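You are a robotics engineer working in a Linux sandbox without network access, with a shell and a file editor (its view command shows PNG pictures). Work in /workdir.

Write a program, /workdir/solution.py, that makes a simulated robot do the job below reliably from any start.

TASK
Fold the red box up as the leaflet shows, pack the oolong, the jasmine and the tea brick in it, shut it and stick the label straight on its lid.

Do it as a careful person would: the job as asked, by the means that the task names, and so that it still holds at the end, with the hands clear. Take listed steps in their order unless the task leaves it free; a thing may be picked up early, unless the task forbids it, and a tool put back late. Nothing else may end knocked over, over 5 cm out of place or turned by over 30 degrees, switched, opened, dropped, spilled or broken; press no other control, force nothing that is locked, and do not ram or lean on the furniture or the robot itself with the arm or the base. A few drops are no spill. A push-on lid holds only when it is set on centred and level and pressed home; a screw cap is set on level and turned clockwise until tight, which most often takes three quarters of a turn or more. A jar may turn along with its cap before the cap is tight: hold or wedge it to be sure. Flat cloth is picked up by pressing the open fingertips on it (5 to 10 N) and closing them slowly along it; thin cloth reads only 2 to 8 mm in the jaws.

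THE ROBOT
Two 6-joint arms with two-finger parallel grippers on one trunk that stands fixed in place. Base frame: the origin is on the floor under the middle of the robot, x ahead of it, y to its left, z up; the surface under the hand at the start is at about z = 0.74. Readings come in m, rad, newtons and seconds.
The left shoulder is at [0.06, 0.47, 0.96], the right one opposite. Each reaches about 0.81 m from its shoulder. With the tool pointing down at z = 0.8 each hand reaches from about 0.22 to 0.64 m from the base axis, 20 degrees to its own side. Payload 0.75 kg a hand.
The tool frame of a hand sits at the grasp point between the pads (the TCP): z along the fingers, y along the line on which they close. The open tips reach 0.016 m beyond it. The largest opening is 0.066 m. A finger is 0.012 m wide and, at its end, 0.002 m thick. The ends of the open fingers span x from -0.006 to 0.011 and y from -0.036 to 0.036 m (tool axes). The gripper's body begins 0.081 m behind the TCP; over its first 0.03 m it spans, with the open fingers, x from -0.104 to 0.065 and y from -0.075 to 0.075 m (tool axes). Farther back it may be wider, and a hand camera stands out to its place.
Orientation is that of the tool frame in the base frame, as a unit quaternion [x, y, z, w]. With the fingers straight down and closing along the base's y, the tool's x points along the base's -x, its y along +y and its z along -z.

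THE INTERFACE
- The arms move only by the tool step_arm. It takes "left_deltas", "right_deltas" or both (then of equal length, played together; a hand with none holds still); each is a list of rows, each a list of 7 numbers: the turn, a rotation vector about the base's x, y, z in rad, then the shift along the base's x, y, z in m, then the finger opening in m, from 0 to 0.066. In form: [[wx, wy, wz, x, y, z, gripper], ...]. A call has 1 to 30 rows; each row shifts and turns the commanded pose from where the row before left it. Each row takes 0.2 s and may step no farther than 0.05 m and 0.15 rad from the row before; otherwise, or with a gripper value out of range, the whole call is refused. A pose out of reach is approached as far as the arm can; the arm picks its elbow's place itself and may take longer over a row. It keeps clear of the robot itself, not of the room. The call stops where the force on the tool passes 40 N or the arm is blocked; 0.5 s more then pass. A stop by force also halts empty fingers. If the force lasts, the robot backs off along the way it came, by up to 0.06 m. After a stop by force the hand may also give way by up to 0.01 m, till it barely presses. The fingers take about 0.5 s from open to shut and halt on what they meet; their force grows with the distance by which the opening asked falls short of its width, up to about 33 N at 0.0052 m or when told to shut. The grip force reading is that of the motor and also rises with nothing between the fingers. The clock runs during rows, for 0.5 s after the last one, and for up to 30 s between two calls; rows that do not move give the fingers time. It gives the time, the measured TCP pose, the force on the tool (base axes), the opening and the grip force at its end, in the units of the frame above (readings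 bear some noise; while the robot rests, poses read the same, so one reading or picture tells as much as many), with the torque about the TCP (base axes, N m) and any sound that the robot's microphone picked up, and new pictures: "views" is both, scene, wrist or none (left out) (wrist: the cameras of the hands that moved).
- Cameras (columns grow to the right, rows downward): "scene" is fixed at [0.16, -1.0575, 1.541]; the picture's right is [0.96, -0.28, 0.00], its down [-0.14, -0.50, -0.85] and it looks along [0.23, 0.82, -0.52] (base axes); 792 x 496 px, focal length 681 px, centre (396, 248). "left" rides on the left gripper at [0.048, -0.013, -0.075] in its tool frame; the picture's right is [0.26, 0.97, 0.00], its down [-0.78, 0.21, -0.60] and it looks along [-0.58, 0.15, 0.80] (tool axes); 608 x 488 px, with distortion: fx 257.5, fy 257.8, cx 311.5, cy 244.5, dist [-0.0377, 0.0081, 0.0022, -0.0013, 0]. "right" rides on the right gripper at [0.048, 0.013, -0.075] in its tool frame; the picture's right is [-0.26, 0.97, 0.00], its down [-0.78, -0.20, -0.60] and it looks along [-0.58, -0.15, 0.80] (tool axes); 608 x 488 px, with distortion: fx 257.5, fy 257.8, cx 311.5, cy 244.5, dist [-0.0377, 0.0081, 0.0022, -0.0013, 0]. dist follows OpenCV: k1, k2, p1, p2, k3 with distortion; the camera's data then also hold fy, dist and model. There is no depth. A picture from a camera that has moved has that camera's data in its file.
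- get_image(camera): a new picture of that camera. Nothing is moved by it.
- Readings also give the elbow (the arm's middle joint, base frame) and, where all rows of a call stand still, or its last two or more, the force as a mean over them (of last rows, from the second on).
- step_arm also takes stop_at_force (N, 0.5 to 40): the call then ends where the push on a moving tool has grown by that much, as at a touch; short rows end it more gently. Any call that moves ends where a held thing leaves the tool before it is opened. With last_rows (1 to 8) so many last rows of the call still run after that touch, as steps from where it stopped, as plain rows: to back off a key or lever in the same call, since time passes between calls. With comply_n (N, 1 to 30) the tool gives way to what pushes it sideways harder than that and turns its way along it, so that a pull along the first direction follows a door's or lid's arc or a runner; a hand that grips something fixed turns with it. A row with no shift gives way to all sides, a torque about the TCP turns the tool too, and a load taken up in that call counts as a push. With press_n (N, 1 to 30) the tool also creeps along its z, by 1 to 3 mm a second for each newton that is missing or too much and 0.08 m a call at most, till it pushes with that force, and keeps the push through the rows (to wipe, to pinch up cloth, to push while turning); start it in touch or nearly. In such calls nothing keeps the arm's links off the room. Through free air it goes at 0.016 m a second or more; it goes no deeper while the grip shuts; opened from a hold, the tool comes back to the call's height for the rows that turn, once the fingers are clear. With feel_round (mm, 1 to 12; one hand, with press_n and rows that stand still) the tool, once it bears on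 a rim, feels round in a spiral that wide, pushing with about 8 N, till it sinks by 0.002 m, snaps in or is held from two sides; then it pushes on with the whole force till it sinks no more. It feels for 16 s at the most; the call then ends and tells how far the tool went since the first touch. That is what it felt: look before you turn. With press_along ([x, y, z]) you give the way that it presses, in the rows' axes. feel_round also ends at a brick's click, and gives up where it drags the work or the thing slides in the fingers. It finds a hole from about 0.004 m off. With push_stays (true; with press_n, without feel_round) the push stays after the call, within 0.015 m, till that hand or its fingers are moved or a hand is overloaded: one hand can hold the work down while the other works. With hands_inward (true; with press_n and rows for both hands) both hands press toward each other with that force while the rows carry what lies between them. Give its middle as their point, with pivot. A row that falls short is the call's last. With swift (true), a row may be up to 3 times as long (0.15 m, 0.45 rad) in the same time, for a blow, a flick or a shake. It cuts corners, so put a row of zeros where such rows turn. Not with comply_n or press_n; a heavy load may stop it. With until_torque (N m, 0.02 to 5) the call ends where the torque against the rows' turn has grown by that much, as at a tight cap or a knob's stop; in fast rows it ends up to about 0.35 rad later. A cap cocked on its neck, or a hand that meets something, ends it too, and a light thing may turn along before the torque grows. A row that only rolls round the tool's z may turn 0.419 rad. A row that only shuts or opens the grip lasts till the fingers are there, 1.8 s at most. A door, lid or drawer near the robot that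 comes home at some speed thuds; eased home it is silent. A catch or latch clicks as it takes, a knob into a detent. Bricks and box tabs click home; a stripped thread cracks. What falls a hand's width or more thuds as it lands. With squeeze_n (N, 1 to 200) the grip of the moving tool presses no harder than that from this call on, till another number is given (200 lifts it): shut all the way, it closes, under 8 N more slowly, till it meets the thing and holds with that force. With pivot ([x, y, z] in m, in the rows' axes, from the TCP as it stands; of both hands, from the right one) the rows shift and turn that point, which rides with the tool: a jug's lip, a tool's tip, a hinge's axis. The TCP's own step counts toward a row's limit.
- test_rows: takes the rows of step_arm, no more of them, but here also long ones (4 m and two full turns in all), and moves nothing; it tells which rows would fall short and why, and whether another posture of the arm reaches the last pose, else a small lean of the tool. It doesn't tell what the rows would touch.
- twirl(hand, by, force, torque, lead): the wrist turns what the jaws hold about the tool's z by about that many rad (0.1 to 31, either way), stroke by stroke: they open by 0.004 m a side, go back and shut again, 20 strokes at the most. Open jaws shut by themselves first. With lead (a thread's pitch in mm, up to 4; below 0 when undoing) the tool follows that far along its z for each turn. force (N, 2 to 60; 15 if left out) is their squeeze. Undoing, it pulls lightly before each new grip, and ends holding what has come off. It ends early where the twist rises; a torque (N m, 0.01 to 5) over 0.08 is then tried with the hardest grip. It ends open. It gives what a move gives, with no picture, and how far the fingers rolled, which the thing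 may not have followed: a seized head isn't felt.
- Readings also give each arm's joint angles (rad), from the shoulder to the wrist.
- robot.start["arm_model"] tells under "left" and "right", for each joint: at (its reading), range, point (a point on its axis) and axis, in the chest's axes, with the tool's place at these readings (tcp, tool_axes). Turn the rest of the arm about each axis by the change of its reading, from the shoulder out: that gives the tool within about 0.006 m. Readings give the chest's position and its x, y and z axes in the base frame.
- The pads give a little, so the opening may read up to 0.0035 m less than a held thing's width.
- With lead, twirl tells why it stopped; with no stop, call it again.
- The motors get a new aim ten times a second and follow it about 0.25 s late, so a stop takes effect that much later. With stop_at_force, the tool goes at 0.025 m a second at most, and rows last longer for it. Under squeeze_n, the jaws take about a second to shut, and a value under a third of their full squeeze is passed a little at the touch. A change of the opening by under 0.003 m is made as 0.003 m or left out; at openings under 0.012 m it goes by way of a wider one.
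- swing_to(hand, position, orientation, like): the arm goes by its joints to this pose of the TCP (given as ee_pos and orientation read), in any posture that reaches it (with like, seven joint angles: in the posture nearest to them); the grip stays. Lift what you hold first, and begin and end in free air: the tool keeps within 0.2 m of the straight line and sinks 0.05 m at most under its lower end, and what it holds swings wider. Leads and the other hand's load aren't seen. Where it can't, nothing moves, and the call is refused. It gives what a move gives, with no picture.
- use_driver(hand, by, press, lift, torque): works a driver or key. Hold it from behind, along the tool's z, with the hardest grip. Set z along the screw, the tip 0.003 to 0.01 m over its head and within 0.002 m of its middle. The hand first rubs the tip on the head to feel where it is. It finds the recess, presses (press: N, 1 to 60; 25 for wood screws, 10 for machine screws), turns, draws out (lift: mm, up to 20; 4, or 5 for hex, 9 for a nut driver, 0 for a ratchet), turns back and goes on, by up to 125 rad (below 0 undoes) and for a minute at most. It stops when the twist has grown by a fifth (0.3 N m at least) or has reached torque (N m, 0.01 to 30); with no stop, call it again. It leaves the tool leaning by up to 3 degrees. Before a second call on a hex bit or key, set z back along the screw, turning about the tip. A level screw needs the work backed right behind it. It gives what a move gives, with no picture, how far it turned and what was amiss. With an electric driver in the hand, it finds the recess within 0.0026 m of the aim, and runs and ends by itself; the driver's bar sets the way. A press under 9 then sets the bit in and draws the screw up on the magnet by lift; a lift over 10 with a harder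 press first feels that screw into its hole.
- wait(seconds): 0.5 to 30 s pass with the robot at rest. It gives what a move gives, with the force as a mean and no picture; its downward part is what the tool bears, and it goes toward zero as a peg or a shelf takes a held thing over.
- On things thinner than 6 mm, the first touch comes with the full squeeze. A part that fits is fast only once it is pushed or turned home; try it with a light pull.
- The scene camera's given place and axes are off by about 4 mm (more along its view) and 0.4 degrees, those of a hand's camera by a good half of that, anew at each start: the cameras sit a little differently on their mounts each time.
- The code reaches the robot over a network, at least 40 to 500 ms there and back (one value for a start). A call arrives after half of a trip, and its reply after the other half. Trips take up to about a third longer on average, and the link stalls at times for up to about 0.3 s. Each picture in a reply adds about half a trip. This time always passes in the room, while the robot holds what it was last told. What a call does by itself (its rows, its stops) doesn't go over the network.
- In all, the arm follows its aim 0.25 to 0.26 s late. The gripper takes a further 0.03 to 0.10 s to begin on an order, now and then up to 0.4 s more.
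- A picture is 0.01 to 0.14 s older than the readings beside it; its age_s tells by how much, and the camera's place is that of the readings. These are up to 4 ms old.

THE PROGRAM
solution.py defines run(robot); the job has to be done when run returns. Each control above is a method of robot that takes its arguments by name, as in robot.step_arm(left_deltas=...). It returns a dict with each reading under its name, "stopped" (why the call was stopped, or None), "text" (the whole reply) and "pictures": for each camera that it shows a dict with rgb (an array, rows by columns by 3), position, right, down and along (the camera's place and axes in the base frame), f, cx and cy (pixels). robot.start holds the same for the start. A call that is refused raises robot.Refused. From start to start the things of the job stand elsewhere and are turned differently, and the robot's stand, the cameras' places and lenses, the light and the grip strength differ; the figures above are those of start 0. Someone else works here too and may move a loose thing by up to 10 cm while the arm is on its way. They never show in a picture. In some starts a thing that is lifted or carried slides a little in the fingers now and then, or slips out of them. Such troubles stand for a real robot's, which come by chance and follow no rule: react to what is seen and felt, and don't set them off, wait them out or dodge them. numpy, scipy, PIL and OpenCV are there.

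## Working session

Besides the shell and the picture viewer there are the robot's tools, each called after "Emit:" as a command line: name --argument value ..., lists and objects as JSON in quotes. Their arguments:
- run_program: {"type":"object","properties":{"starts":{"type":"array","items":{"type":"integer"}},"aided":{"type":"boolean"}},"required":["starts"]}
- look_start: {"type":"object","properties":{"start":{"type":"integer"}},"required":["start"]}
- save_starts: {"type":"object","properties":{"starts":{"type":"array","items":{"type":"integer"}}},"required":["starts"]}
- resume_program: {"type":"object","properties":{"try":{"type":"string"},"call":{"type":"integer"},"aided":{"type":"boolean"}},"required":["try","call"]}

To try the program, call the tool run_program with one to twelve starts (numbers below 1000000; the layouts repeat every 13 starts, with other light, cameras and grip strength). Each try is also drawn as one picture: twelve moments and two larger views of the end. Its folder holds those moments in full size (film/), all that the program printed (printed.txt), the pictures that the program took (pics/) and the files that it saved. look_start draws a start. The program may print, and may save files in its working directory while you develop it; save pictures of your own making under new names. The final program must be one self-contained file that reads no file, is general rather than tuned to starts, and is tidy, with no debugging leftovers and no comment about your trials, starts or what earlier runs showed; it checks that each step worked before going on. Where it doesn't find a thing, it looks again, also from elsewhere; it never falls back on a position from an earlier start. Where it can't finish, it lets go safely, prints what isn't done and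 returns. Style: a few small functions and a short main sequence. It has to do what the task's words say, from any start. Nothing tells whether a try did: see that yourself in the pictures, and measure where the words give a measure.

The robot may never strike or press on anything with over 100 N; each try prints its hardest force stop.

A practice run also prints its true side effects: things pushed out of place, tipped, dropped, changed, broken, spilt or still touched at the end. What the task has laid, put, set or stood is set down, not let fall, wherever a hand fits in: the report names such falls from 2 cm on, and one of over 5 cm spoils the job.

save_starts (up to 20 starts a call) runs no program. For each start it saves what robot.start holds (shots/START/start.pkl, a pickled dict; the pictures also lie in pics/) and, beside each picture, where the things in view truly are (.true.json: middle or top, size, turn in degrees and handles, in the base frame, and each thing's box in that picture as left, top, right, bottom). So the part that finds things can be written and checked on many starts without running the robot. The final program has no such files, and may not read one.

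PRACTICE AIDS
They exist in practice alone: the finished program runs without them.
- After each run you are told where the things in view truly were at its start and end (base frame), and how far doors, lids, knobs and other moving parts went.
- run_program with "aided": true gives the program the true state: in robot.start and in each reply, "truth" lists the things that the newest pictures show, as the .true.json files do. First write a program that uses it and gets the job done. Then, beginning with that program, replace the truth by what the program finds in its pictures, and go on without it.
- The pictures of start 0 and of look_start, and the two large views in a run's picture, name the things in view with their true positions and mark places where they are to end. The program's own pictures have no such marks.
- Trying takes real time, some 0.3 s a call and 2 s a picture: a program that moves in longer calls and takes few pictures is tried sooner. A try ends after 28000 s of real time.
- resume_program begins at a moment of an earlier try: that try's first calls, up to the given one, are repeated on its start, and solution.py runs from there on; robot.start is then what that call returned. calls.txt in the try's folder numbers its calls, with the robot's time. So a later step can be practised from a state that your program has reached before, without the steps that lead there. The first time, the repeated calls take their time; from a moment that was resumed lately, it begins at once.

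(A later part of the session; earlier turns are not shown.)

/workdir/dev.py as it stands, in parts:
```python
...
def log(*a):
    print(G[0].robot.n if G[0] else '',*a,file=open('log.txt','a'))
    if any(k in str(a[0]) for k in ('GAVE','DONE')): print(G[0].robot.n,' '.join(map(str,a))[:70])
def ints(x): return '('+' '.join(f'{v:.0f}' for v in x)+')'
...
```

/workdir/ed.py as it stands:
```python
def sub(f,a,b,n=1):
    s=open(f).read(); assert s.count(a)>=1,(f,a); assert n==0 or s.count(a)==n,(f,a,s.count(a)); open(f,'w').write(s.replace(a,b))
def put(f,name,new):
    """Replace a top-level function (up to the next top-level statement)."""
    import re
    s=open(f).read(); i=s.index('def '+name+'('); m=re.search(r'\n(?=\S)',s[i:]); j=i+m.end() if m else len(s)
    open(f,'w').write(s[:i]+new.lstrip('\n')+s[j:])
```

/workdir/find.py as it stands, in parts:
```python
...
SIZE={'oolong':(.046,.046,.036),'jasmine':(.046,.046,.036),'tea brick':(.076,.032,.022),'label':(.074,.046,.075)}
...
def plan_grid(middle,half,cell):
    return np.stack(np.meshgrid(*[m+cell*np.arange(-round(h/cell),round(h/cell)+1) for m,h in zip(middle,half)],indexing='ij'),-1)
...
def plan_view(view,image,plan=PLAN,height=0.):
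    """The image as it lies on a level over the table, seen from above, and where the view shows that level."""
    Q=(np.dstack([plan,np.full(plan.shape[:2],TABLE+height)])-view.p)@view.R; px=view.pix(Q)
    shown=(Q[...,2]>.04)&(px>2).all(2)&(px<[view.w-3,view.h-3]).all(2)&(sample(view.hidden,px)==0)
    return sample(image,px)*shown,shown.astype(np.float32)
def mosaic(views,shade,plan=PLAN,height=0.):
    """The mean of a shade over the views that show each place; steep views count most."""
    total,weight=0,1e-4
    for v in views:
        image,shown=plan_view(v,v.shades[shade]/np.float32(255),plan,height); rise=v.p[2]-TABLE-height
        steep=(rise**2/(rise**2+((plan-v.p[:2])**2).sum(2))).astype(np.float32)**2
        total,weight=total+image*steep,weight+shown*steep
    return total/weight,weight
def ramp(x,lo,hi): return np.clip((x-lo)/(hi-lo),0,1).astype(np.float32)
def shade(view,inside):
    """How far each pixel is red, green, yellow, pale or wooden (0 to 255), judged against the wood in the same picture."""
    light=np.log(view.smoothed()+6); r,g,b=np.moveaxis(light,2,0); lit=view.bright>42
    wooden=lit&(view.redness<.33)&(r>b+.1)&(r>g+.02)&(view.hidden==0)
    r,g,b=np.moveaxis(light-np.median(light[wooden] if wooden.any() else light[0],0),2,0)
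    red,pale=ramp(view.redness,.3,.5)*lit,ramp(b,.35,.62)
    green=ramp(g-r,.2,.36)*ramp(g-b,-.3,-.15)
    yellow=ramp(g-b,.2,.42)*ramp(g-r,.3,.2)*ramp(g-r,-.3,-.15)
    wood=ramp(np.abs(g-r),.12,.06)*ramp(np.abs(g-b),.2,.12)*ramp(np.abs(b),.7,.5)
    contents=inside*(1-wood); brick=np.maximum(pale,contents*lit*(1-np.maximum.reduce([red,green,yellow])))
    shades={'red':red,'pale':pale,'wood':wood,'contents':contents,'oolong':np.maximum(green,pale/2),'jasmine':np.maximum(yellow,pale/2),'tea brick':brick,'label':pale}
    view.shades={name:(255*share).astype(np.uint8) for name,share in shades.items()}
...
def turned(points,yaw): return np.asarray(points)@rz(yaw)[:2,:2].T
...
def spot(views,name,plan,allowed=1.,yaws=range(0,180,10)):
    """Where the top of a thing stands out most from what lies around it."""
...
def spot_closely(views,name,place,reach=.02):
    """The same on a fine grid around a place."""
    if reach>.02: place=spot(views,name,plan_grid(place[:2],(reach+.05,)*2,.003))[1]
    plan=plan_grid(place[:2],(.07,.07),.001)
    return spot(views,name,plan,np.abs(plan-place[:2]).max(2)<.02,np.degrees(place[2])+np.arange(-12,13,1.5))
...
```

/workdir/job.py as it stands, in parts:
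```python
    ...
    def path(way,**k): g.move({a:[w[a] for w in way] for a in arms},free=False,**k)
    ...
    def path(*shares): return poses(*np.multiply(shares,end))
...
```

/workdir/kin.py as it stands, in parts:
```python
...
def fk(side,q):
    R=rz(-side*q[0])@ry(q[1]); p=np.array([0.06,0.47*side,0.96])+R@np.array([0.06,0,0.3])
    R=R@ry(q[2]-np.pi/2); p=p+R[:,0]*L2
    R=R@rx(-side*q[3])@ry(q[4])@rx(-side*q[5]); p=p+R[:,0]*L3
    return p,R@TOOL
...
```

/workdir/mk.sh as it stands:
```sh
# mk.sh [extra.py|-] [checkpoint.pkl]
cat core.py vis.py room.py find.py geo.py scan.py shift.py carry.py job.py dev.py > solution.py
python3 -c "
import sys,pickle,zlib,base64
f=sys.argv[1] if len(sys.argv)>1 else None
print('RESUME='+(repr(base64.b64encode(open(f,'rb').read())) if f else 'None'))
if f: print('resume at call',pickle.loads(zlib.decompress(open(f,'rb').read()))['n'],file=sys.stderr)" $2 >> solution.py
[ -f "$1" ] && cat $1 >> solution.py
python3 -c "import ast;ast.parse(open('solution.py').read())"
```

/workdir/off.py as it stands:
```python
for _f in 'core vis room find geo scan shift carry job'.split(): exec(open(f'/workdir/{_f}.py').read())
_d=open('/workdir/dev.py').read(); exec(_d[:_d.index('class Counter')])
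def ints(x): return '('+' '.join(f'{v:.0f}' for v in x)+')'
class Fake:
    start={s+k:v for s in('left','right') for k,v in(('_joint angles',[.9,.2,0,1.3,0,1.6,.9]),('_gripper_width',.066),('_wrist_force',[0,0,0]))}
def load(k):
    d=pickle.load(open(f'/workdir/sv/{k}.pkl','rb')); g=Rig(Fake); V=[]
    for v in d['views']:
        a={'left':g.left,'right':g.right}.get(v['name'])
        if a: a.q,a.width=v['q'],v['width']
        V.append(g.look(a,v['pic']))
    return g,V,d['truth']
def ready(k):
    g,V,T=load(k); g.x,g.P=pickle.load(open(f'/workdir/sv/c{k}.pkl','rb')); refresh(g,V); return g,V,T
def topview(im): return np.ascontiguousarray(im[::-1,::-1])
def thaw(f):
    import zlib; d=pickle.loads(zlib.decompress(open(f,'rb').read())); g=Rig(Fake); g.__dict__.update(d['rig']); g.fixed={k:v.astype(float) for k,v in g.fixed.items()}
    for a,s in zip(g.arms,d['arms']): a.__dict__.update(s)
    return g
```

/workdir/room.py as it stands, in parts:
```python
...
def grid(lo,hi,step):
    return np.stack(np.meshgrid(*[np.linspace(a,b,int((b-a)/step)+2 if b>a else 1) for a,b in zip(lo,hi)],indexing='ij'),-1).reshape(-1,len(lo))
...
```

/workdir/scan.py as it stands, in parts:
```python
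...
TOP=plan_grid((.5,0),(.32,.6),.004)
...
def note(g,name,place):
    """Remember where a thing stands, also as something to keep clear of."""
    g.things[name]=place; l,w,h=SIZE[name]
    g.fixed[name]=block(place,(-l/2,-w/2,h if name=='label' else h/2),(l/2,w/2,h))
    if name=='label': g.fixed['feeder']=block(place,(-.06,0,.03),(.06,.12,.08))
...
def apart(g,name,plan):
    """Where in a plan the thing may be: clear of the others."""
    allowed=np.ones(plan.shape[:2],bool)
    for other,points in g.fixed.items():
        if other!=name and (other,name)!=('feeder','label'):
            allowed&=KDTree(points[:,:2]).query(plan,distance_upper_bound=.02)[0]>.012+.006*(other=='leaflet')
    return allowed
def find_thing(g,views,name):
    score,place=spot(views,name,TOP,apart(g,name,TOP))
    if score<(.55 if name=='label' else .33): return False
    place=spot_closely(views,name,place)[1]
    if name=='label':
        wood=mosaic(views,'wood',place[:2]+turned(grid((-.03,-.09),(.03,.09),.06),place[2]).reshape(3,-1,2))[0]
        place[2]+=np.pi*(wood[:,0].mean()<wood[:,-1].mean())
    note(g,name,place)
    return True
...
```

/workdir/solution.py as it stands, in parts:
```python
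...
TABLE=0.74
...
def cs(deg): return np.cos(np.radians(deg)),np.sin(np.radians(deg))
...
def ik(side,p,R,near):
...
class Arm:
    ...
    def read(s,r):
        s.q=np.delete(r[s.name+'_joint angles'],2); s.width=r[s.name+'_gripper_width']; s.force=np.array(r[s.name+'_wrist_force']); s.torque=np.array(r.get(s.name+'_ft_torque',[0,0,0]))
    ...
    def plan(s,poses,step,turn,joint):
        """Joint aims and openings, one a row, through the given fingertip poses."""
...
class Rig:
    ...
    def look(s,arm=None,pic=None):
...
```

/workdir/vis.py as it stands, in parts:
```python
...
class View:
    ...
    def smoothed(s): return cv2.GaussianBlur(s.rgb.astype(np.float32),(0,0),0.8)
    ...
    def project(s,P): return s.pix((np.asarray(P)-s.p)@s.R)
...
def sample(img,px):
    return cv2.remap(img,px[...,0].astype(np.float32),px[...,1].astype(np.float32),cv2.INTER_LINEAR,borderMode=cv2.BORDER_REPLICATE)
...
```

Emit:
run_program --starts '[99,86]' --aided true

```text
start 99: the program ran to its end; ended at 137 s after 81 calls; force stops 0; side effects: none; picture: runs/110_start99/film.png
truly, at the start (base frame, m): red box middle [0.363, -0.003, 0.741], turned -110.0 degrees; oolong middle [0.508, 0.218, 0.758], turned 58.0 degrees; red box inside top [0.366, -0.004, 0.743], turned -110.0 degrees; jasmine middle [0.321, 0.251, 0.758], turned -99.0 degrees; tea brick middle [0.6, 0.332, 0.751], turned -95.0 degrees; label middle [0.375, -0.329, 0.815], turned -101.0 degrees; red box left inner wall middle [0.424, 0.162, 0.741], turned to 0.0 degrees (shut 90.0, open 0.0); red box left wall top middle [0.414, 0.136, 0.741], turned to -0.0 degrees (shut 90.0, open 0.0); red box left front ear middle [0.331, 0.129, 0.741], turned to -0.0 degrees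 (shut 90.0, open 0.0); red box left outer wall middle [0.404, 0.109, 0.741], turned to -0.0 degrees (shut 90.0, open 0.0); red box right front ear middle [0.253, -0.081, 0.741], turned to -0.0 degrees (shut 90.0, open 0.0); red box right outer wall middle [0.321, -0.114, 0.741], turned to -0.0 degrees (shut 90.0, open 0.0); red box right wall top middle [0.311, -0.141, 0.741], turned to -0.0 degrees (shut 90.0, open 0.0); red box front wall middle [0.291, 0.024, 0.741], turned to 0.0 degrees (shut 90.0, open 0.0); red box right inner wall middle [0.301, -0.167, 0.741], turned to 0.0 degrees (shut 90.0, open 0.0); red box left back ear middle [0.473, 0.076, 0.741], turned to 0.0 degrees (shut 90.0, open 0.0)
truly, at the end (base frame, m): red box middle [0.363, -0.003, 0.741], turned -110.0 degrees; red box inside top [0.366, -0.004, 0.743], turned -110.0 degrees; jasmine middle [0.321, 0.251, 0.758], turned -99.0 degrees; tea brick middle [0.6, 0.332, 0.751], turned -95.0 degrees; label middle [0.375, -0.329, 0.815], turned -101.0 degrees; label feeder middle [0.434, -0.341, 0.777], turned -101.0 degrees; red box right inner wall middle [0.301, -0.167, 0.741], turned to 0.0 degrees (shut 90.0, open 0.0)
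truly, parts that move: red box left inner wall turns from 90 (shut) to 0 (open) degrees: 0 at the start, 0 to 0 on the way, 0 at the end; red box left wall top turns from 90 (shut) to 0 (open) degrees: -0 at the start, -0 to -0 on the way, -0 at the end; red box left front ear turns from 90 (shut) to 0 (open) degrees: -0 at the start, -0 to -0 on the way, -0 at the end; red box left outer wall turns from 90 (shut) to 0 (open) degrees: -0 at the start, -0 to -0 on the way, -0 at the end; red box right front ear turns from 90 (shut) to 0 (open) degrees: -0 at the start, -0 to -0 on the way, -0 at the end; red box right outer wall turns from 90 (shut) to 0 (open) degrees: -0 at the start, -0 to -0 on the way, -0 at the end; red box right wall top turns from 90 (shut) to 0 (open) degrees: -0 at the start, -0 to -0 on the way, -0 at the end; red box front wall turns from 90 (shut) to 0 (open) degrees: 0 at the start, 0 to 0 on the way, 0 at the end
78 GAVE UP Failed('not found: jasmine') ['persist:1364', 'survey:756']

start 86: the program ran to its end; ended at 153 s after 93 calls; force stops 0; side effects: none; picture: runs/110_start86/film.png
truly, at the start (base frame, m): red box middle [0.363, -0.003, 0.741], turned -110.0 degrees; oolong middle [0.508, 0.218, 0.758], turned 58.0 degrees; red box inside top [0.366, -0.004, 0.743], turned -110.0 degrees; jasmine middle [0.321, 0.251, 0.758], turned -99.0 degrees; tea brick middle [0.6, 0.332, 0.751], turned -95.0 degrees; label middle [0.375, -0.329, 0.815], turned -101.0 degrees; red box right outer wall middle [0.321, -0.114, 0.741], turned to -0.0 degrees (shut 90.0, open 0.0); red box left inner wall middle [0.424, 0.162, 0.741], turned to 0.0 degrees (shut 90.0, open 0.0); red box right back ear middle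 [0.394, -0.134, 0.741], turned to 0.0 degrees (shut 90.0, open 0.0); red box right wall top middle [0.311, -0.141, 0.741], turned to -0.0 degrees (shut 90.0, open 0.0); red box left wall top middle [0.414, 0.136, 0.741], turned to -0.0 degrees (shut 90.0, open 0.0); red box back wall middle [0.435, -0.03, 0.741], turned to -0.0 degrees (shut 90.0, open 0.0); red box right front ear middle [0.253, -0.081, 0.741], turned to -0.0 degrees (shut 90.0, open 0.0); red box front wall middle [0.291, 0.024, 0.741], turned to 0.0 degrees (shut 90.0, open 0.0); red box right inner wall middle [0.301, -0.167, 0.741], turned to 0.0 degrees (shut 90.0, open 0.0); red box left outer wall middle [0.404, 0.109, 0.741], turned to -0.0 degrees (shut 90.0, open 0.0)
truly, at the end (base frame, m): red box middle [0.363, -0.003, 0.741], turned -110.0 degrees; oolong middle [0.508, 0.218, 0.758], turned 58.0 degrees; red box inside top [0.366, -0.004, 0.743], turned -110.0 degrees; jasmine middle [0.321, 0.251, 0.758], turned -99.0 degrees; tea brick middle [0.6, 0.332, 0.751], turned -95.0 degrees; label middle [0.375, -0.329, 0.815], turned -101.0 degrees; red box right outer wall middle [0.321, -0.114, 0.741], turned to -0.0 degrees (shut 90.0, open 0.0); red box right wall top middle [0.311, -0.141, 0.741], turned to -0.0 degrees (shut 90.0, open 0.0); red box right inner wall middle [0.301, -0.167, 0.741], turned to 0.0 degrees (shut 90.0, open 0.0); red box right front ear middle [0.253, -0.081, 0.741], turned to -0.0 degrees (shut 90.0, open 0.0); red box right back ear middle [0.394, -0.134, 0.741], turned to 0.0 degrees (shut 90.0, open 0.0); red box left inner wall middle [0.424, 0.162, 0.741], turned to 0.0 degrees (shut 90.0, open 0.0); red box left front ear middle [0.331, 0.129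, 0.741], turned to -0.0 degrees (shut 90.0, open 0.0); red box left wall top middle [0.414, 0.136, 0.741], turned to -0.0 degrees (shut 90.0, open 0.0); red box front wall middle [0.291, 0.024, 0.741], turned to 0.0 degrees (shut 90.0, open 0.0); red box left outer wall middle [0.404, 0.109, 0.741], turned to -0.0 degrees (shut 90.0, open 0.0)
truly, parts that move: red box right outer wall turns from 90 (shut) to 0 (open) degrees: -0 at the start, -0 to -0 on the way, -0 at the end; red box left inner wall turns from 90 (shut) to 0 (open) degrees: 0 at the start, 0 to 0 on the way, 0 at the end; red box right back ear turns from 90 (shut) to 0 (open) degrees: 0 at the start, 0 to 0 on the way, 0 at the end; red box right wall top turns from 90 (shut) to 0 (open) degrees: -0 at the start, -0 to -0 on the way, -0 at the end; red box left wall top turns from 90 (shut) to 0 (open) degrees: -0 at the start, -0 to -0 on the way, -0 at the end; red box back wall turns from 90 (shut) to 0 (open) degrees: -0 at the start, -0 to -0 on the way, -0 at the end; red box right front ear turns from 90 (shut) to 0 (open) degrees: -0 at the start, -0 to -0 on the way, -0 at the end; red box front wall turns from 90 (shut) to 0 (open) degrees: 0 at the start, 0 to 0 on the way, 0 at the end
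90 DONE
```

```bash
cd /workdir; cat runs/110_*/log.txt | cut -c1-150; ls runs/110_*/*.pkl
```

```text
0 STEP 0 finding the things
27   find label False 0.5 (380 -332) (375 -329) 19
27   find oolong True 0.74 (508 220) (508 218) 19
27   find tea brick True 0.66 (604 332) (600 332) 19
27   find jasmine True 0.48 (320 248) (321 251) 19
37   find label False 0.55 (380 -332) (375 -329) 26
37 FAILED in survey : not found: label 
37  > back_off left
39  > back_off right
78   find label False 0.55 (380 -332) (375 -329) 26
88   find label True 0.56 (380 -332) (375 -329) 33
90 goal (368 56) edge 0.23 o(510 220 0) t(602 335 86) j(323 251 0) l(378 -332 258)
90 DONE
93 END bearR=0 fearL=-0 fearR=-0 front=0 innerL=0 innerR=0 outerL=-0 outerR=-0 topL=-0 topR=-0 box(363 -3 -110) err(2 0 -0)
93 END oolon(-257 61 18 168 0) jasmi(-224 -126 18 11 0) tea b(-396 108 11 15 0) label(302 123 75 9 0)
0 STEP 0 finding the things
27   find label True 0.82 (380 -332) (375 -329) 19
27   find oolong True 0.77 (508 220) (508 218) 19
27   find tea brick True 0.4 (604 336) (600 332) 19
27   find jasmine False 0.16 (636 -220) (321 251) 19
37   find jasmine False 0.16 (316 248) (321 251) 26
37 FAILED in survey : not found: jasmine 
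37  > back_off left
39  > back_off right
68   find jasmine False 0.18 (316 272) (321 251) 19
78   find jasmine False 0.17 (660 100) (321 251) 26
78 FAILED in survey : not found: jasmine 
78 GAVE UP Failed('not found: jasmine') ['persist:1364', 'survey:756']
81 END innerR=0 box(363 -3 -110) err(1 2 -0)
81 END oolon(-257 61 18 168 0) jasmi(-224 -126 18 11 0) tea b(-396 108 11 15 0) label(302 123 75 9 0)
runs/110_start86/ck_0.pkl
runs/110_start86/ck_end.pkl
runs/110_start86/survey19.pkl
runs/110_start99/ck_0.pkl
runs/110_start99/survey19.pkl
runs/110_start99/survey26.pkl
```

```bash
cd /workdir; ls -d runs/*/pics | wc -l; ls runs/*/ck_1.pkl | wc -l; ls runs/*/ck_1.pkl | sed 's/.*start//; s/\/.*//' | sort -n | uniq | tr '\n' ' '; cat runs/109_start99/pics/004_left.json | cut -c1-900; head -c 700 runs/109_start99/calls.txt; df -h /workdir | tail -1; nproc; cat t_find.py
```

```text
189
76
26 27 28 29 30 31 32 33 34 35 36 37 38 39 40 41 42 43 44 45 46 47 49 52 53 54 55 56 57 58 59 60 61 62 63 64 65 66 67 68 69 70 71 72 73 74 75 76 77 78 79 80 81 82 83 84 85 87 88 89 90 91 92 93 94 95 96 97 98 {"position": [0.3481, 0.1349, 1.0516], "right": [-0.2471, 0.952, -0.1806], "down": [0.5362, 0.2896, 0.7929], "along": [0.8071, 0.0991, -0.582], "f": 257.5, "cx": 311.5, "cy": 244.5, "fy": 257.8, "dist": [-0.0377, 0.0081, 0.0022, -0.0013, 0], "model": "radial", "age_s": 0.053}
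1 0.2 s get_image
2 0.8 s get_image
3 3.9 s step_arm
4 4.2 s get_image
5 4.8 s get_image
6 8.7 s step_arm
7 9.0 s get_image
8 9.6 s get_image
9 12.4 s step_arm
10 12.7 s get_image
11 13.3 s get_image
12 13.8 s get_image
13 20.1 s step_arm
14 20.4 s get_image
15 21.0 s get_image
16 25.0 s step_arm
17 25.3 s get_image
18 25.9 s get_image
19 30.2 s step_arm
20 30.6 s get_image
21 31.1 s get_image
22 37.0 s step_arm
23 37.4 s get_image
24 37.9 s get_image
25 42.5 s step_arm
26 42.9 s get_image
27 43.4 s get_image
28 49.9 s step_arm
29 50.3 s get_image
30 50.8 s get_image
31 53.7 s step_arm
32 54.1 s get_image
33 54.6 s get_image
34 60.1 s step_arm
35 60.5 s get_image
36 61.0 s get_image
37 61.6 /dev/vda        252G   11G   71G  13% /
2
exec(open('off.py').read().replace("__main__","x"))
rng=np.random.default_rng(0); S={}
for k in range(13):
    g,V,T=ready(k)
    for v in V: shade(v)
    P=plan_grid((.5,0),(.32,.55),.004)
    for n in SIZE:
        x=spot_closely(V,n,spot(V,n,P)[1])[1]
        S.setdefault(n+' second',[]).append([spot(V,n,P,np.linalg.norm(P-x[:2],axis=2)>.05)[0],0,0])
        for j,v in enumerate(V):
            c=np.r_[x[:2],TABLE+SIZE[n][2]]; p=v.project(c+grid((-.03,-.03,0),(.03,.03,0),.03))
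            if v.arm and (c-v.p)@v.R[:,2]>.05 and (p>3).all() and (p<[v.w-4,v.h-4]).all() and not sample(v.hidden,p[None]).any() and (v.p-c)[2]>1.*np.linalg.norm((v.p-c)[:2]):
                s,y=spot_closely([v],n,x+np.r_[rng.uniform(-.07,.07,2),0],.11)
                e=np.linalg.norm(y[:2]-x[:2])*1000; S.setdefault(n,[]).append([s*100,e,abs((np.degrees(y[2]-x[2])+90)%180-90) if SIZE[n][0]>.05 else 0])
                if e>7: print(k,j,n,round(s,2),(y-x)*1000)
np.set_printoptions(precision=2)
for n,a in S.items(): print(n,len(a),*[np.percentile(np.array(a)[:,j],[0,10,50,90,100]) for j in range(3)])
```

```bash
cd /workdir; cat > hs.py <<'E'
exec(open('/workdir/off.py').read())
import glob,json,os
_s=pickle.load(open('/workdir/runs/110_start99/survey19.pkl','rb')); MOUNT={}
for v in _s['views'][:2]:
    p,R=fk(1 if v['name']=='left' else -1,v['q']); c=v['pic']; MOUNT[v['name']]=((c['position']-p)@R,R.T@np.array([c['right'],c['down'],c['along']]).T)
TRUE={k:{t['name']:t for t in pickle.load(open(f'/workdir/sv/{k}.pkl','rb'))['truth'] if t['name'] in SIZE} for k in range(13)}
RUNS={int(f.split('start')[1].split('/')[0]):os.path.dirname(f) for f in sorted(glob.glob('/workdir/runs/*/ck_1.pkl')) if os.path.exists(os.path.dirname(f)+'/pics/013_scene.png')}
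RUNS[99]='/workdir/runs/110_start99'; RUNS[86]='/workdir/runs/110_start86'
def surveyed(k):
    d=RUNS[k]
    if os.path.exists(d+'/ck_1.pkl'): g=thaw(d+'/ck_1.pkl')
    else:
        s=pickle.load(open(d+'/survey19.pkl','rb')); g=Rig(Fake); g.x=s['x']; g.fixed={n:v.astype(float) for n,v in s['fixed'].items()}
    g.fixed={n:v for n,v in g.fixed.items() if n=='leaflet'}; g.things={}; V=[]; g.filled=False
    for f in sorted(glob.glob(d+'/pics/*.png'))[3:22]:
        c=json.load(open(f[:-3]+'json')); c['rgb']=cv2.imread(f)[...,::-1].copy(); a={'left':g.left,'right':g.right}.get(f.split('_')[-1][:-4])
        if a:
            m,M=MOUNT[a.name]; R=View({**c,'rgb':c['rgb'][:8,:8]}).R@M.T; a.q=ik(a.side,np.array(c['position'])-R@m,R,np.array([.9,.2,1.3,0,1.2,.9])); a.width=.066
            if a.q is None: continue
        V.append(g.look(a,c))
    return g,V,TRUE[k%13]
E
cat > t1.py <<'E'
exec(open('hs.py').read())
print(len(RUNS),[list(TRUE[k]) for k in range(13) if len(TRUE[k])<4])
rows=[]
for k in sorted(RUNS):
    g,V,T=surveyed(k); out=[]
    for n in ('label','oolong','tea brick','jasmine'):
        c=np.array(T[n]['centre'][:2]); near=np.linalg.norm(TOP-c,axis=2)
        s=spot(V,n,plan_grid(c,(.08,.08),.004),np.linalg.norm(plan_grid(c,(.08,.08),.004)-c,axis=2)<.02)[0]; f,pl=spot(V,n,TOP,apart(g,n,TOP)&(near>.04)); out+=[s,f]
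        note(g,n,np.r_[c,np.radians(T[n]['yaw'])])
    rows.append([k,*out])
rows=np.array(rows); np.save('/tmp/rows.npy',rows); np.set_printoptions(precision=2)
for j,n in enumerate(('label','oolong','tea brick','jasmine')):
    s,f=rows[:,1+2*j],rows[:,2+2*j]; print(n,'true',np.percentile(s,[0,5,25,50,100]),rows[np.argsort(s)[:5],0],'false',np.percentile(f,[0,50,90,100]),rows[np.argsort(-f)[:3],0],'least gap',round((s-f).min(),2))
E
time python3 t1.py
```

```text
Traceback (most recent call last):
  File "/workdir/t1.py", line 1, in <module>
    exec(open('hs.py').read())
    ~~~~^^^^^^^^^^^^^^^^^^^^^^
  File "<string>", line 6, in <module>
TypeError: string indices must be integers, not 'str'

real	0m0.555s
user	0m0.686s
sys	0m0.040s
```

```bash
cd /workdir; sed -i "s/{t\['name'\]:t for t in pickle.load(open(f'\/workdir\/sv\/{k}.pkl','rb'))\['truth'\] if t\['name'\] in SIZE}/pickle.load(open(f'\/workdir\/sv\/{k}.pkl','rb'))['truth']/" hs.py; time python3 t1.py
```

```text
53 []
label true [0.5  0.62 0.79 0.83 0.9 ] [86. 47. 57. 88. 66.] false [0.32 0.44 0.57 0.63] [66. 40. 76.] least gap -0.02
oolong true [0.47 0.54 0.63 0.68 0.77] [76. 42. 54. 98. 41.] false [0.17 0.23 0.25 0.28] [62. 74. 60.] least gap 0.24
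tea brick true [0.4  0.59 0.63 0.65 0.73] [99. 52. 91. 42. 64.] false [0.24 0.29 0.34 0.43] [84. 62. 78.] least gap 0.14
jasmine true [0.13 0.37 0.54 0.65 0.75] [99. 42. 45. 68. 47.] false [0.12 0.18 0.22 0.28] [62. 74. 78.] least gap -0.04
real	1m30.159s
user	1m28.820s
sys	0m0.588s
```

```bash
cd /workdir; cat > t2.py <<'E'
exec(open('hs.py').read())
def rgbmosaic(V,plan,h):
    out=[]
    for c in range(3):
        for v in V: v.shades['c']=v.rgb[...,c]
        out.append(mosaic(V,'c',plan,h)[0])
    return (np.dstack(out[::-1])*255).astype(np.uint8)
ims=[]
for k,n in ((99,'jasmine'),(42,'jasmine'),(99,'tea brick'),(86,'label'),(66,'label'),(40,'label')):
    g,V,T=surveyed(k); h=SIZE[n][2]; P=plan_grid((.5,0),(.32,.6),.003)
    a=rgbmosaic(V,P,h); b=cv2.cvtColor((mosaic(V,n,P,h)[0]*255).astype(np.uint8),cv2.COLOR_GRAY2BGR)
    c=np.array(T[n]['centre'][:2]); f,pl=spot(V,n,TOP,apart(g,n,TOP)&(np.linalg.norm(TOP-c,axis=2)>.04)); print(k,n,c,round(f,2),ints(pl[:2]*1000))
    ims.append(np.hstack([topview(a),topview(b)]))
cv2.imwrite('v/a.png',np.vstack([np.hstack(ims[i:i+2]) for i in (0,2,4)]))
E
python3 t2.py
```

```text
99 jasmine [0.3 0.3] 0.23 (400 -344)
42 jasmine [0.4 0.3] 0.21 (528 268)
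99 tea brick [0.6 0.3] 0.27 (400 -348)
86 label [ 0.4 -0.3] 0.42 (208 492)
66 label [ 0.4 -0.3] 0.63 (212 564)
40 label [ 0.4 -0.3] 0.62 (212 564)
```

View /workdir/v/a.png

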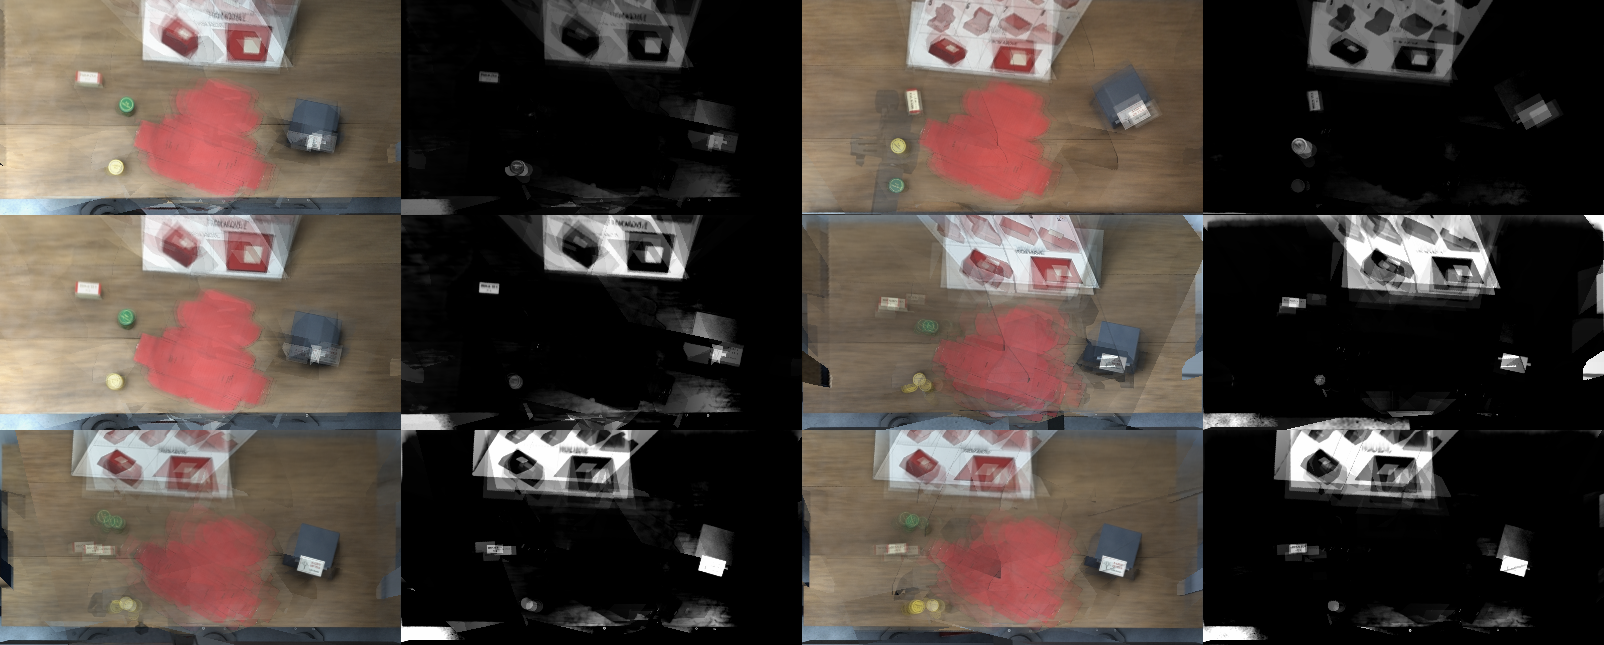

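```bash
cd /workdir; cat > t2.py <<'E'
exec(open('hs.py').read())
D={n:[] for n in (*SIZE,'wood','feeder')}; rng=np.random.default_rng(0)
for k in sorted(RUNS):
    g,V,T=surveyed(k)
    for v in V:
        if not v.arm: continue
        light=np.log(v.smoothed()+6); r,gg,b=np.moveaxis(light,2,0); wooden=(v.bright>42)&(v.redness<.33)&(r>b+.1)&(r>gg+.02)&(v.hidden==0)
        if wooden.sum()<100: continue
        ref=np.median(light[wooden],0)
        for n in SIZE:
            l,w,h=SIZE[n]; c=np.array(T[n]['centre'][:2]); f=.27 if l==w else .33
            P=np.c_[c+turned(grid((-l*f,-w*f),(l*f,w*f),.003),np.radians(T[n]['yaw'])),np.zeros(len(grid((-l*f,-w*f),(l*f,w*f),.003)))+TABLE+h]
            ring=np.array([[*(c+(l/2+.035)*np.array(cs(a))),TABLE+h] for a in range(0,360,10)])
            rise=v.p[2]-TABLE-h; steep=(rise**2/(rise**2+((c-v.p[:2])**2).sum()))**2
            for name,Q in ((n,P),('wood',ring)):
                px=v.project(Q); ok=((Q-v.p)@v.R[:,2]>.04)&(px>2).all(1)&(px<[v.w-3,v.h-3]).all(1)&(sample(v.hidden,px[None])[0]==0)
                if ok.mean()>.8 and steep>.1 and (name!='wood' or n!='label'):
                    L=light[px[ok,1].astype(int),px[ok,0].astype(int)]; D[name].append([k,steep,*ref,*np.median(L-ref,0),wooden.mean()])
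pickle.dump(D,open('/tmp/col.pkl','wb'))
E
python3 t2.py; cat > t.py <<'E'
import pickle,numpy as np,cv2
D=pickle.load(open('/tmp/col.pkl','rb')); col={'oolong':(0,160,0),'jasmine':(0,170,230),'tea brick':(0,0,255),'label':(255,0,0),'wood':(90,90,90)}
def plot(fx,fy,xr,yr,t):
    im=np.full((440,440,3),255,np.uint8)
    def P(x,y): return int((x-xr[0])/(xr[1]-xr[0])*440),int(440-(y-yr[0])/(yr[1]-yr[0])*440)
    for x in np.arange(-2,7,.2):
        cv2.line(im,P(x,yr[0]),P(x,yr[1]),(225,)*3); cv2.line(im,P(xr[0],x),P(xr[1],x),(225,)*3)
        cv2.putText(im,f'{x:.1f}',(P(x,0)[0],435),0,.3,(0,0,0)); cv2.putText(im,f'{x:.1f}',(0,P(0,x)[1]),0,.3,(0,0,0))
    for n,c in col.items():
        for a in D[n]: cv2.circle(im,P(fx(a),fy(a)),2 if a[1]>.4 else 1,c,-1)
    cv2.putText(im,t,(30,15),0,.5,(0,0,0)); return im
cv2.imwrite('v/a.png',np.hstack([plot(lambda a:a[6]-a[5],lambda a:a[6]-a[7],(-.4,1.2),(-.6,1.2),'x g-r  y g-b'),plot(lambda a:a[4],lambda a:a[7],(3.6,5.4),(-1,1.6),'x wood b   y b'),plot(lambda a:a[6]-a[5],lambda a:a[6],(-.4,.6),(-1,1.4),'x g-r  y g')]))
E
python3 t.py
```

```text
(no output)
```

View /workdir/v/a.png

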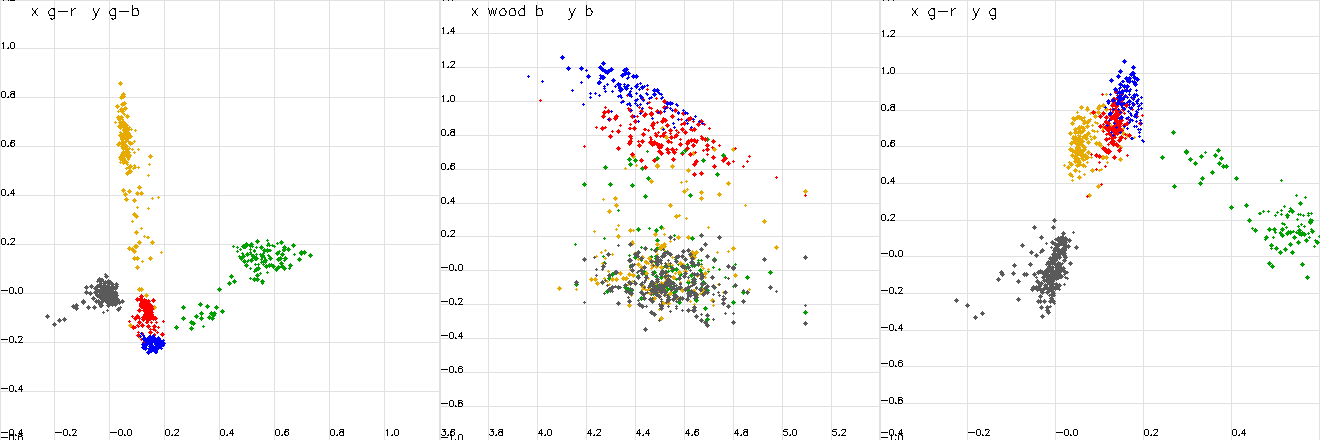

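```bash
cd /workdir; cat > t2.py <<'E'
exec(open('hs.py').read())
rows=[]
for k in (86,47,57):
    g,V,T=surveyed(k); c=np.array(T['label']['centre'][:2]); P=plan_grid(c,(.07,.07),.001); ims=[]; ws=[]
    for v in V:
        a=np.dstack([plan_view(v,v.rgb[...,j].astype(np.float32),P,.075)[0] for j in (2,1,0)]).astype(np.uint8); s,sh=plan_view(v,v.shades['pale'].astype(np.float32),P,.075)
        rise=v.p[2]-TABLE-.075; w=(rise**2/(rise**2+((c-v.p[:2])**2).sum()))**2*sh[50:90,50:90].mean()
        im=np.hstack([topview(a),cv2.cvtColor(topview(s).astype(np.uint8),cv2.COLOR_GRAY2BGR)]); cv2.putText(im,f'{w:.2f} {v.arm and v.arm.name}',(2,12),0,.4,(0,255,255)); ims.append(im); ws.append(w)
    rows.append(np.hstack([ims[j] for j in np.argsort(ws)[::-1][:5]]))
cv2.imwrite('v/a.png',np.vstack(rows))
E
python3 t2.py; sed -n '/def look_again/,/^def fetch/p' carry.py | head -40
```

```text
def look_again(g,name,views,reach):
    """Find a thing near where it was; returns how far off it is, or None if it is not to be seen."""
    old=g.things[name]; plan=plan_grid(old[:2],(reach+.05,)*2,.003)
    score,place=spot(views,name,plan,apart(g,name,plan)&(np.abs(plan-old[:2]).max(2)<reach))
    if score<(.6 if name=='label' else .5 if name=='tea brick' else .27): return None
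    place=spot_closely(views,name,place)[1]; place[2]=old[2]+wrap(2*(place[2]-old[2]))/2
    note(g,name,place)
    return np.linalg.norm(place[:2]-old[:2])
def seek(g,a,name):
    """Look for a thing from above its last place, then all over the table."""
    x=g.things[name]; xy=x[:2]+homeward(a,x)[:2]*max(0,1-.5/np.linalg.norm(homeward(a,x))); views=[]
    b=g.other(a)
    if np.linalg.norm(b.tip()[0][:2]-xy)<.3: travel(g,b,gaze_pose(b,*LOOKOUTS[1]))
    for d in (-.04,.04):
        travel(g,a,finger_pose(a,xy+(0,d),.22)); views.append(g.look(a))
    if look_again(g,name,views,.14) is not None: return
    for b in g.arms: travel(g,b,gaze_pose(b,*LOOKOUTS[0]))
    for stations in (LOOKOUTS,FURTHER):
        views+=tour(g,stations)
        if find_thing(g,views,name): g.things[name][2]=x[2]+wrap(2*(g.things[name][2]-x[2]))/2; return
    raise Failed(f'the {name} is not to be found')
def come_over(g,a,name,poses,slack):
    """Bring the hand to the first pose, over a thing; says whether that is still where it was."""
    was=g.things[name]
    def stayed(): return np.linalg.norm((g.things[name]-was)*(1,1,.06*(name=='tea brick')))<slack
    travel(g,a,poses[0],poses[1:])
    if look_again(g,name,[g.look(a)],.05) is None:
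        seek(g,a,name)
        if stayed(): travel(g,a,poses[0],poses[1:])
    return stayed()
def carry_poses(g,name,to,toward,bearing,lean,wide=False):
    """From over the thing to where it is set down; into the box by way of its side, if wide in a bow round its lid."""
    start=g.things[name]; z=grip_height(name); a=hand_for(g,name); inside=in_box(g,to)
    via=a.at(160,-27,0) if inside else to; track=[(start,toward),*[(a.at(280,-20,0),toward+wrap(bearing-toward)/3)]*wide,(via,bearing)]
    crowd=np.vstack([p for n,p in g.fixed.items() if n!=name])
    passed=np.vstack([np.linspace(p[:2],q[:2],20) for (p,_),(q,_) in zip(track,track[1:])])
    lift=.014 if nearest(passed,crowd).min()>.055 else .046
    way=[(start,.055,toward,OPEN),(start,0,toward,OPEN),*((xy,lift,b,0) for xy,b in track)]
    way+=[(via,.067,bearing,0),(to,.067,bearing,0),(to,CARD-.001,bearing,0)] if inside else [(to,-.001,bearing,0)]
    return [held_pose(xy,z+up,b,grip,lean) for xy,up,b,grip in way]
```

View /workdir/v/a.png

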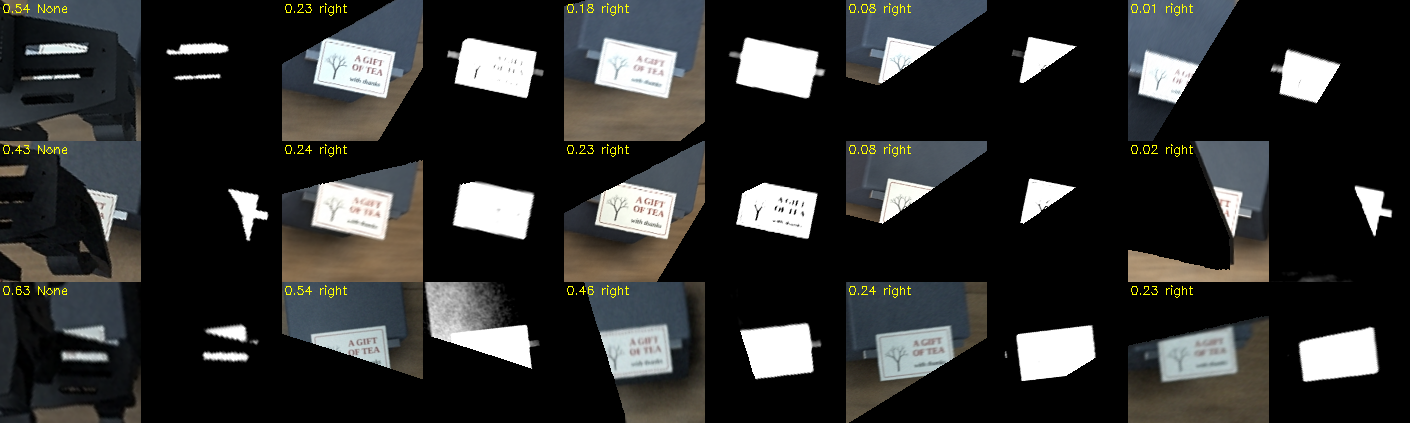

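```bash
cd /workdir; cp find.py bak2/find109.py; python3 - <<'E'
exec(open('ed.py').read())
sub('find.py',"""steep=(rise**2/(rise**2+((plan-v.p[:2])**2).sum(2))).astype(np.float32)**2""","""steep=(rise**2/(rise**2+((plan-v.p[:2])**2).sum(2))).astype(np.float32)**2*(1 if v.arm else .15)""")
sub('find.py','''"""The mean of a shade over the views that show each place; steep views count most."""''','''"""The mean of a shade over the views that show each place; steep views from the hands count most."""''')
sub('find.py',"""    r,g,b=np.moveaxis(light-np.median(light[wooden] if wooden.any() else light[0],0),2,0)
    red,pale=ramp(view.redness,.3,.5)*lit,ramp(b,.35,.62)
    green=ramp(g-r,.2,.36)*ramp(g-b,-.3,-.15)
    yellow=ramp(g-b,.2,.42)*ramp(g-r,.3,.2)*ramp(g-r,-.3,-.15)
""","""    table=np.median(light[wooden] if wooden.any() else light[0],0); r,g,b=np.moveaxis(light-table,2,0)
    headroom=np.clip((np.log(261)-table)/.75,.4,1)
    red,pale=ramp(view.redness,.3,.5)*lit,ramp(b/headroom[2],.35,.62)
    green=ramp(g-r,.2,.36)*ramp(g-b,-.3,-.15)
    yellow=ramp(g-b,.2,.42)*ramp(g-r,.3,.2)*ramp(g-r,-.3,-.15)
    glare=ramp(g/headroom[1],.25,.45)*ramp(g-b,-.18,.1)*ramp(g-r,.3,.2)*ramp(g-r,-.02,.04)
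""")
sub('find.py',"'jasmine':np.maximum(yellow,pale/2)","'jasmine':np.maximum(yellow,glare)")
sub('scan.py',"allowed=np.ones(plan.shape[:2],bool)","allowed=(plan[...,0]>g.edge+.015)&(np.abs(plan[...,1])<.53)")
sub('scan.py','"""Where in a plan the thing may be: clear of the others."""','"""Where in a plan the thing may be: on the table and clear of the others."""')
sub('hs.py',"g=Rig(Fake); g.x=s['x'];","g=Rig(Fake); g.edge=.23; g.x=s['x'];")
E
python3 - <<'E'
import pickle,numpy as np
for k in range(13):
    T=pickle.load(open(f'/workdir/sv/{k}.pkl','rb'))['truth']; print(k,*[n[0]+str(np.round(np.array(T[n]['centre'][:2])*1000).astype(int)) for n in ('oolong','jasmine','tea brick','label')])
E
python3 t1.py
```

```text
0 o[426 230] j[458 330] t[560 278] l[ 614 -353]
1 o[570 262] j[295 227] t[479 314] l[ 410 -326]
2 o[266 235] j[618 382] t[508 286] l[ 549 -314]
3 o[264 317] j[382 312] t[524 263] l[ 460 -384]
4 o[645 185] j[603 337] t[442 259] l[ 486 -348]
5 o[499 287] j[470 379] t[354 270] l[ 411 -364]
6 o[626 215] j[415 274] t[704 207] l[ 545 -382]
7 o[382 275] j[301 354] t[540 345] l[ 579 -317]
8 o[508 218] j[321 251] t[600 332] l[ 375 -329]
9 o[596 235] j[428 216] t[387 296] l[ 458 -344]
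10 o[376 299] j[383 223] t[476 272] l[ 469 -386]
11 o[306 324] j[475 331] t[558 226] l[ 585 -353]
12 o[260 246] j[515 357] t[478 233] l[ 432 -377]
53 []
label true [0.71 0.75 0.82 0.84 0.89] [66. 82. 40. 47. 86.] false [0.34 0.45 0.54 0.55] [80. 56. 67.] least gap 0.22
oolong true [0.53 0.58 0.66 0.69 0.8 ] [54. 75. 41. 80. 67.] false [0.2  0.23 0.25 0.29] [62. 78. 86.] least gap 0.3
tea brick true [0.57 0.6  0.64 0.65 0.73] [42. 68. 99. 91. 64.] false [0.25 0.3  0.38 0.44] [84. 58. 97.] least gap 0.22
jasmine true [0.44 0.59 0.67 0.71 0.82] [99. 47. 92. 41. 40.] false [0.01 0.07 0.13 0.16] [82. 67. 58.] least gap 0.34
```

```bash
cd /workdir; python3 - <<'E'
exec(open('ed.py').read())
sub('scan.py',"if score<(.55 if name=='label' else .33): return False","if score<(.6 if name=='label' else .45 if name=='tea brick' else .33): return False")
E
cat > t2.py <<'E'
exec(open('hs.py').read())
S={n:[] for n in SIZE}
for k in sorted(RUNS):
    g,V,T=surveyed(k)
    for n in SIZE: note(g,n,np.r_[T[n]['centre'][:2],np.radians(T[n]['yaw'])])
    for n in SIZE:
        c=np.r_[T[n]['centre'][:2],TABLE+SIZE[n][2]]
        for j,v in enumerate(V):
            p=v.project(c+grid((-.03,-.03,0),(.03,.03,0),.03))
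            if v.arm and (c-v.p)@v.R[:,2]>.05 and (p>3).all() and (p<[v.w-4,v.h-4]).all() and not sample(v.hidden,p[None]).any() and (v.p-c)[2]>1.*np.linalg.norm((v.p-c)[:2]):
                P=plan_grid(c[:2],(.17,.17),.003); d=np.linalg.norm(P-c[:2],axis=2); s,y=spot([v],n,P,d<.03); y=spot_closely([v],n,y)[1]; f,pl=spot([v],n,P,apart(g,n,P)&(d>.05)&(d<.12))
                S[n].append([k,j,s,f,np.linalg.norm(y[:2]-c[:2])*1000])
np.set_printoptions(precision=2)
for n,a in S.items():
    a=np.array(a); print(n,len(a),'true',np.percentile(a[:,2],[0,2,10,50]),a[a[:,2].argmin(),:2],'false',np.percentile(a[:,3],[50,90,98,100]),a[a[:,3].argmax(),:2],'err',np.percentile(a[:,4],[50,90,100]))
E
python3 t2.py
```

```text
oolong 75 true [0.56 0.61 0.77 0.89] [72.  0.] false [0.02 0.16 0.21 0.23] [61.  0.] err [3.16 5.93 7.28]
jasmine 89 true [0.24 0.51 0.85 0.93] [47.  0.] false [0.02 0.12 0.16 0.17] [45.  0.] err [4.47 7.07 8.6 ]
tea brick 114 true [0.53 0.57 0.64 0.71] [80.  0.] false [0.07 0.24 0.39 0.41] [78.  2.] err [4.36 7.17 8.54]
label 49 true [0.71 0.77 0.82 0.86] [82.  5.] false [0.24 0.27 0.28 0.29] [58.  5.] err [ 5.    8.06 10.05]
```

```bash
cd /workdir
sh mk.sh
```

```text
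(no output)
```

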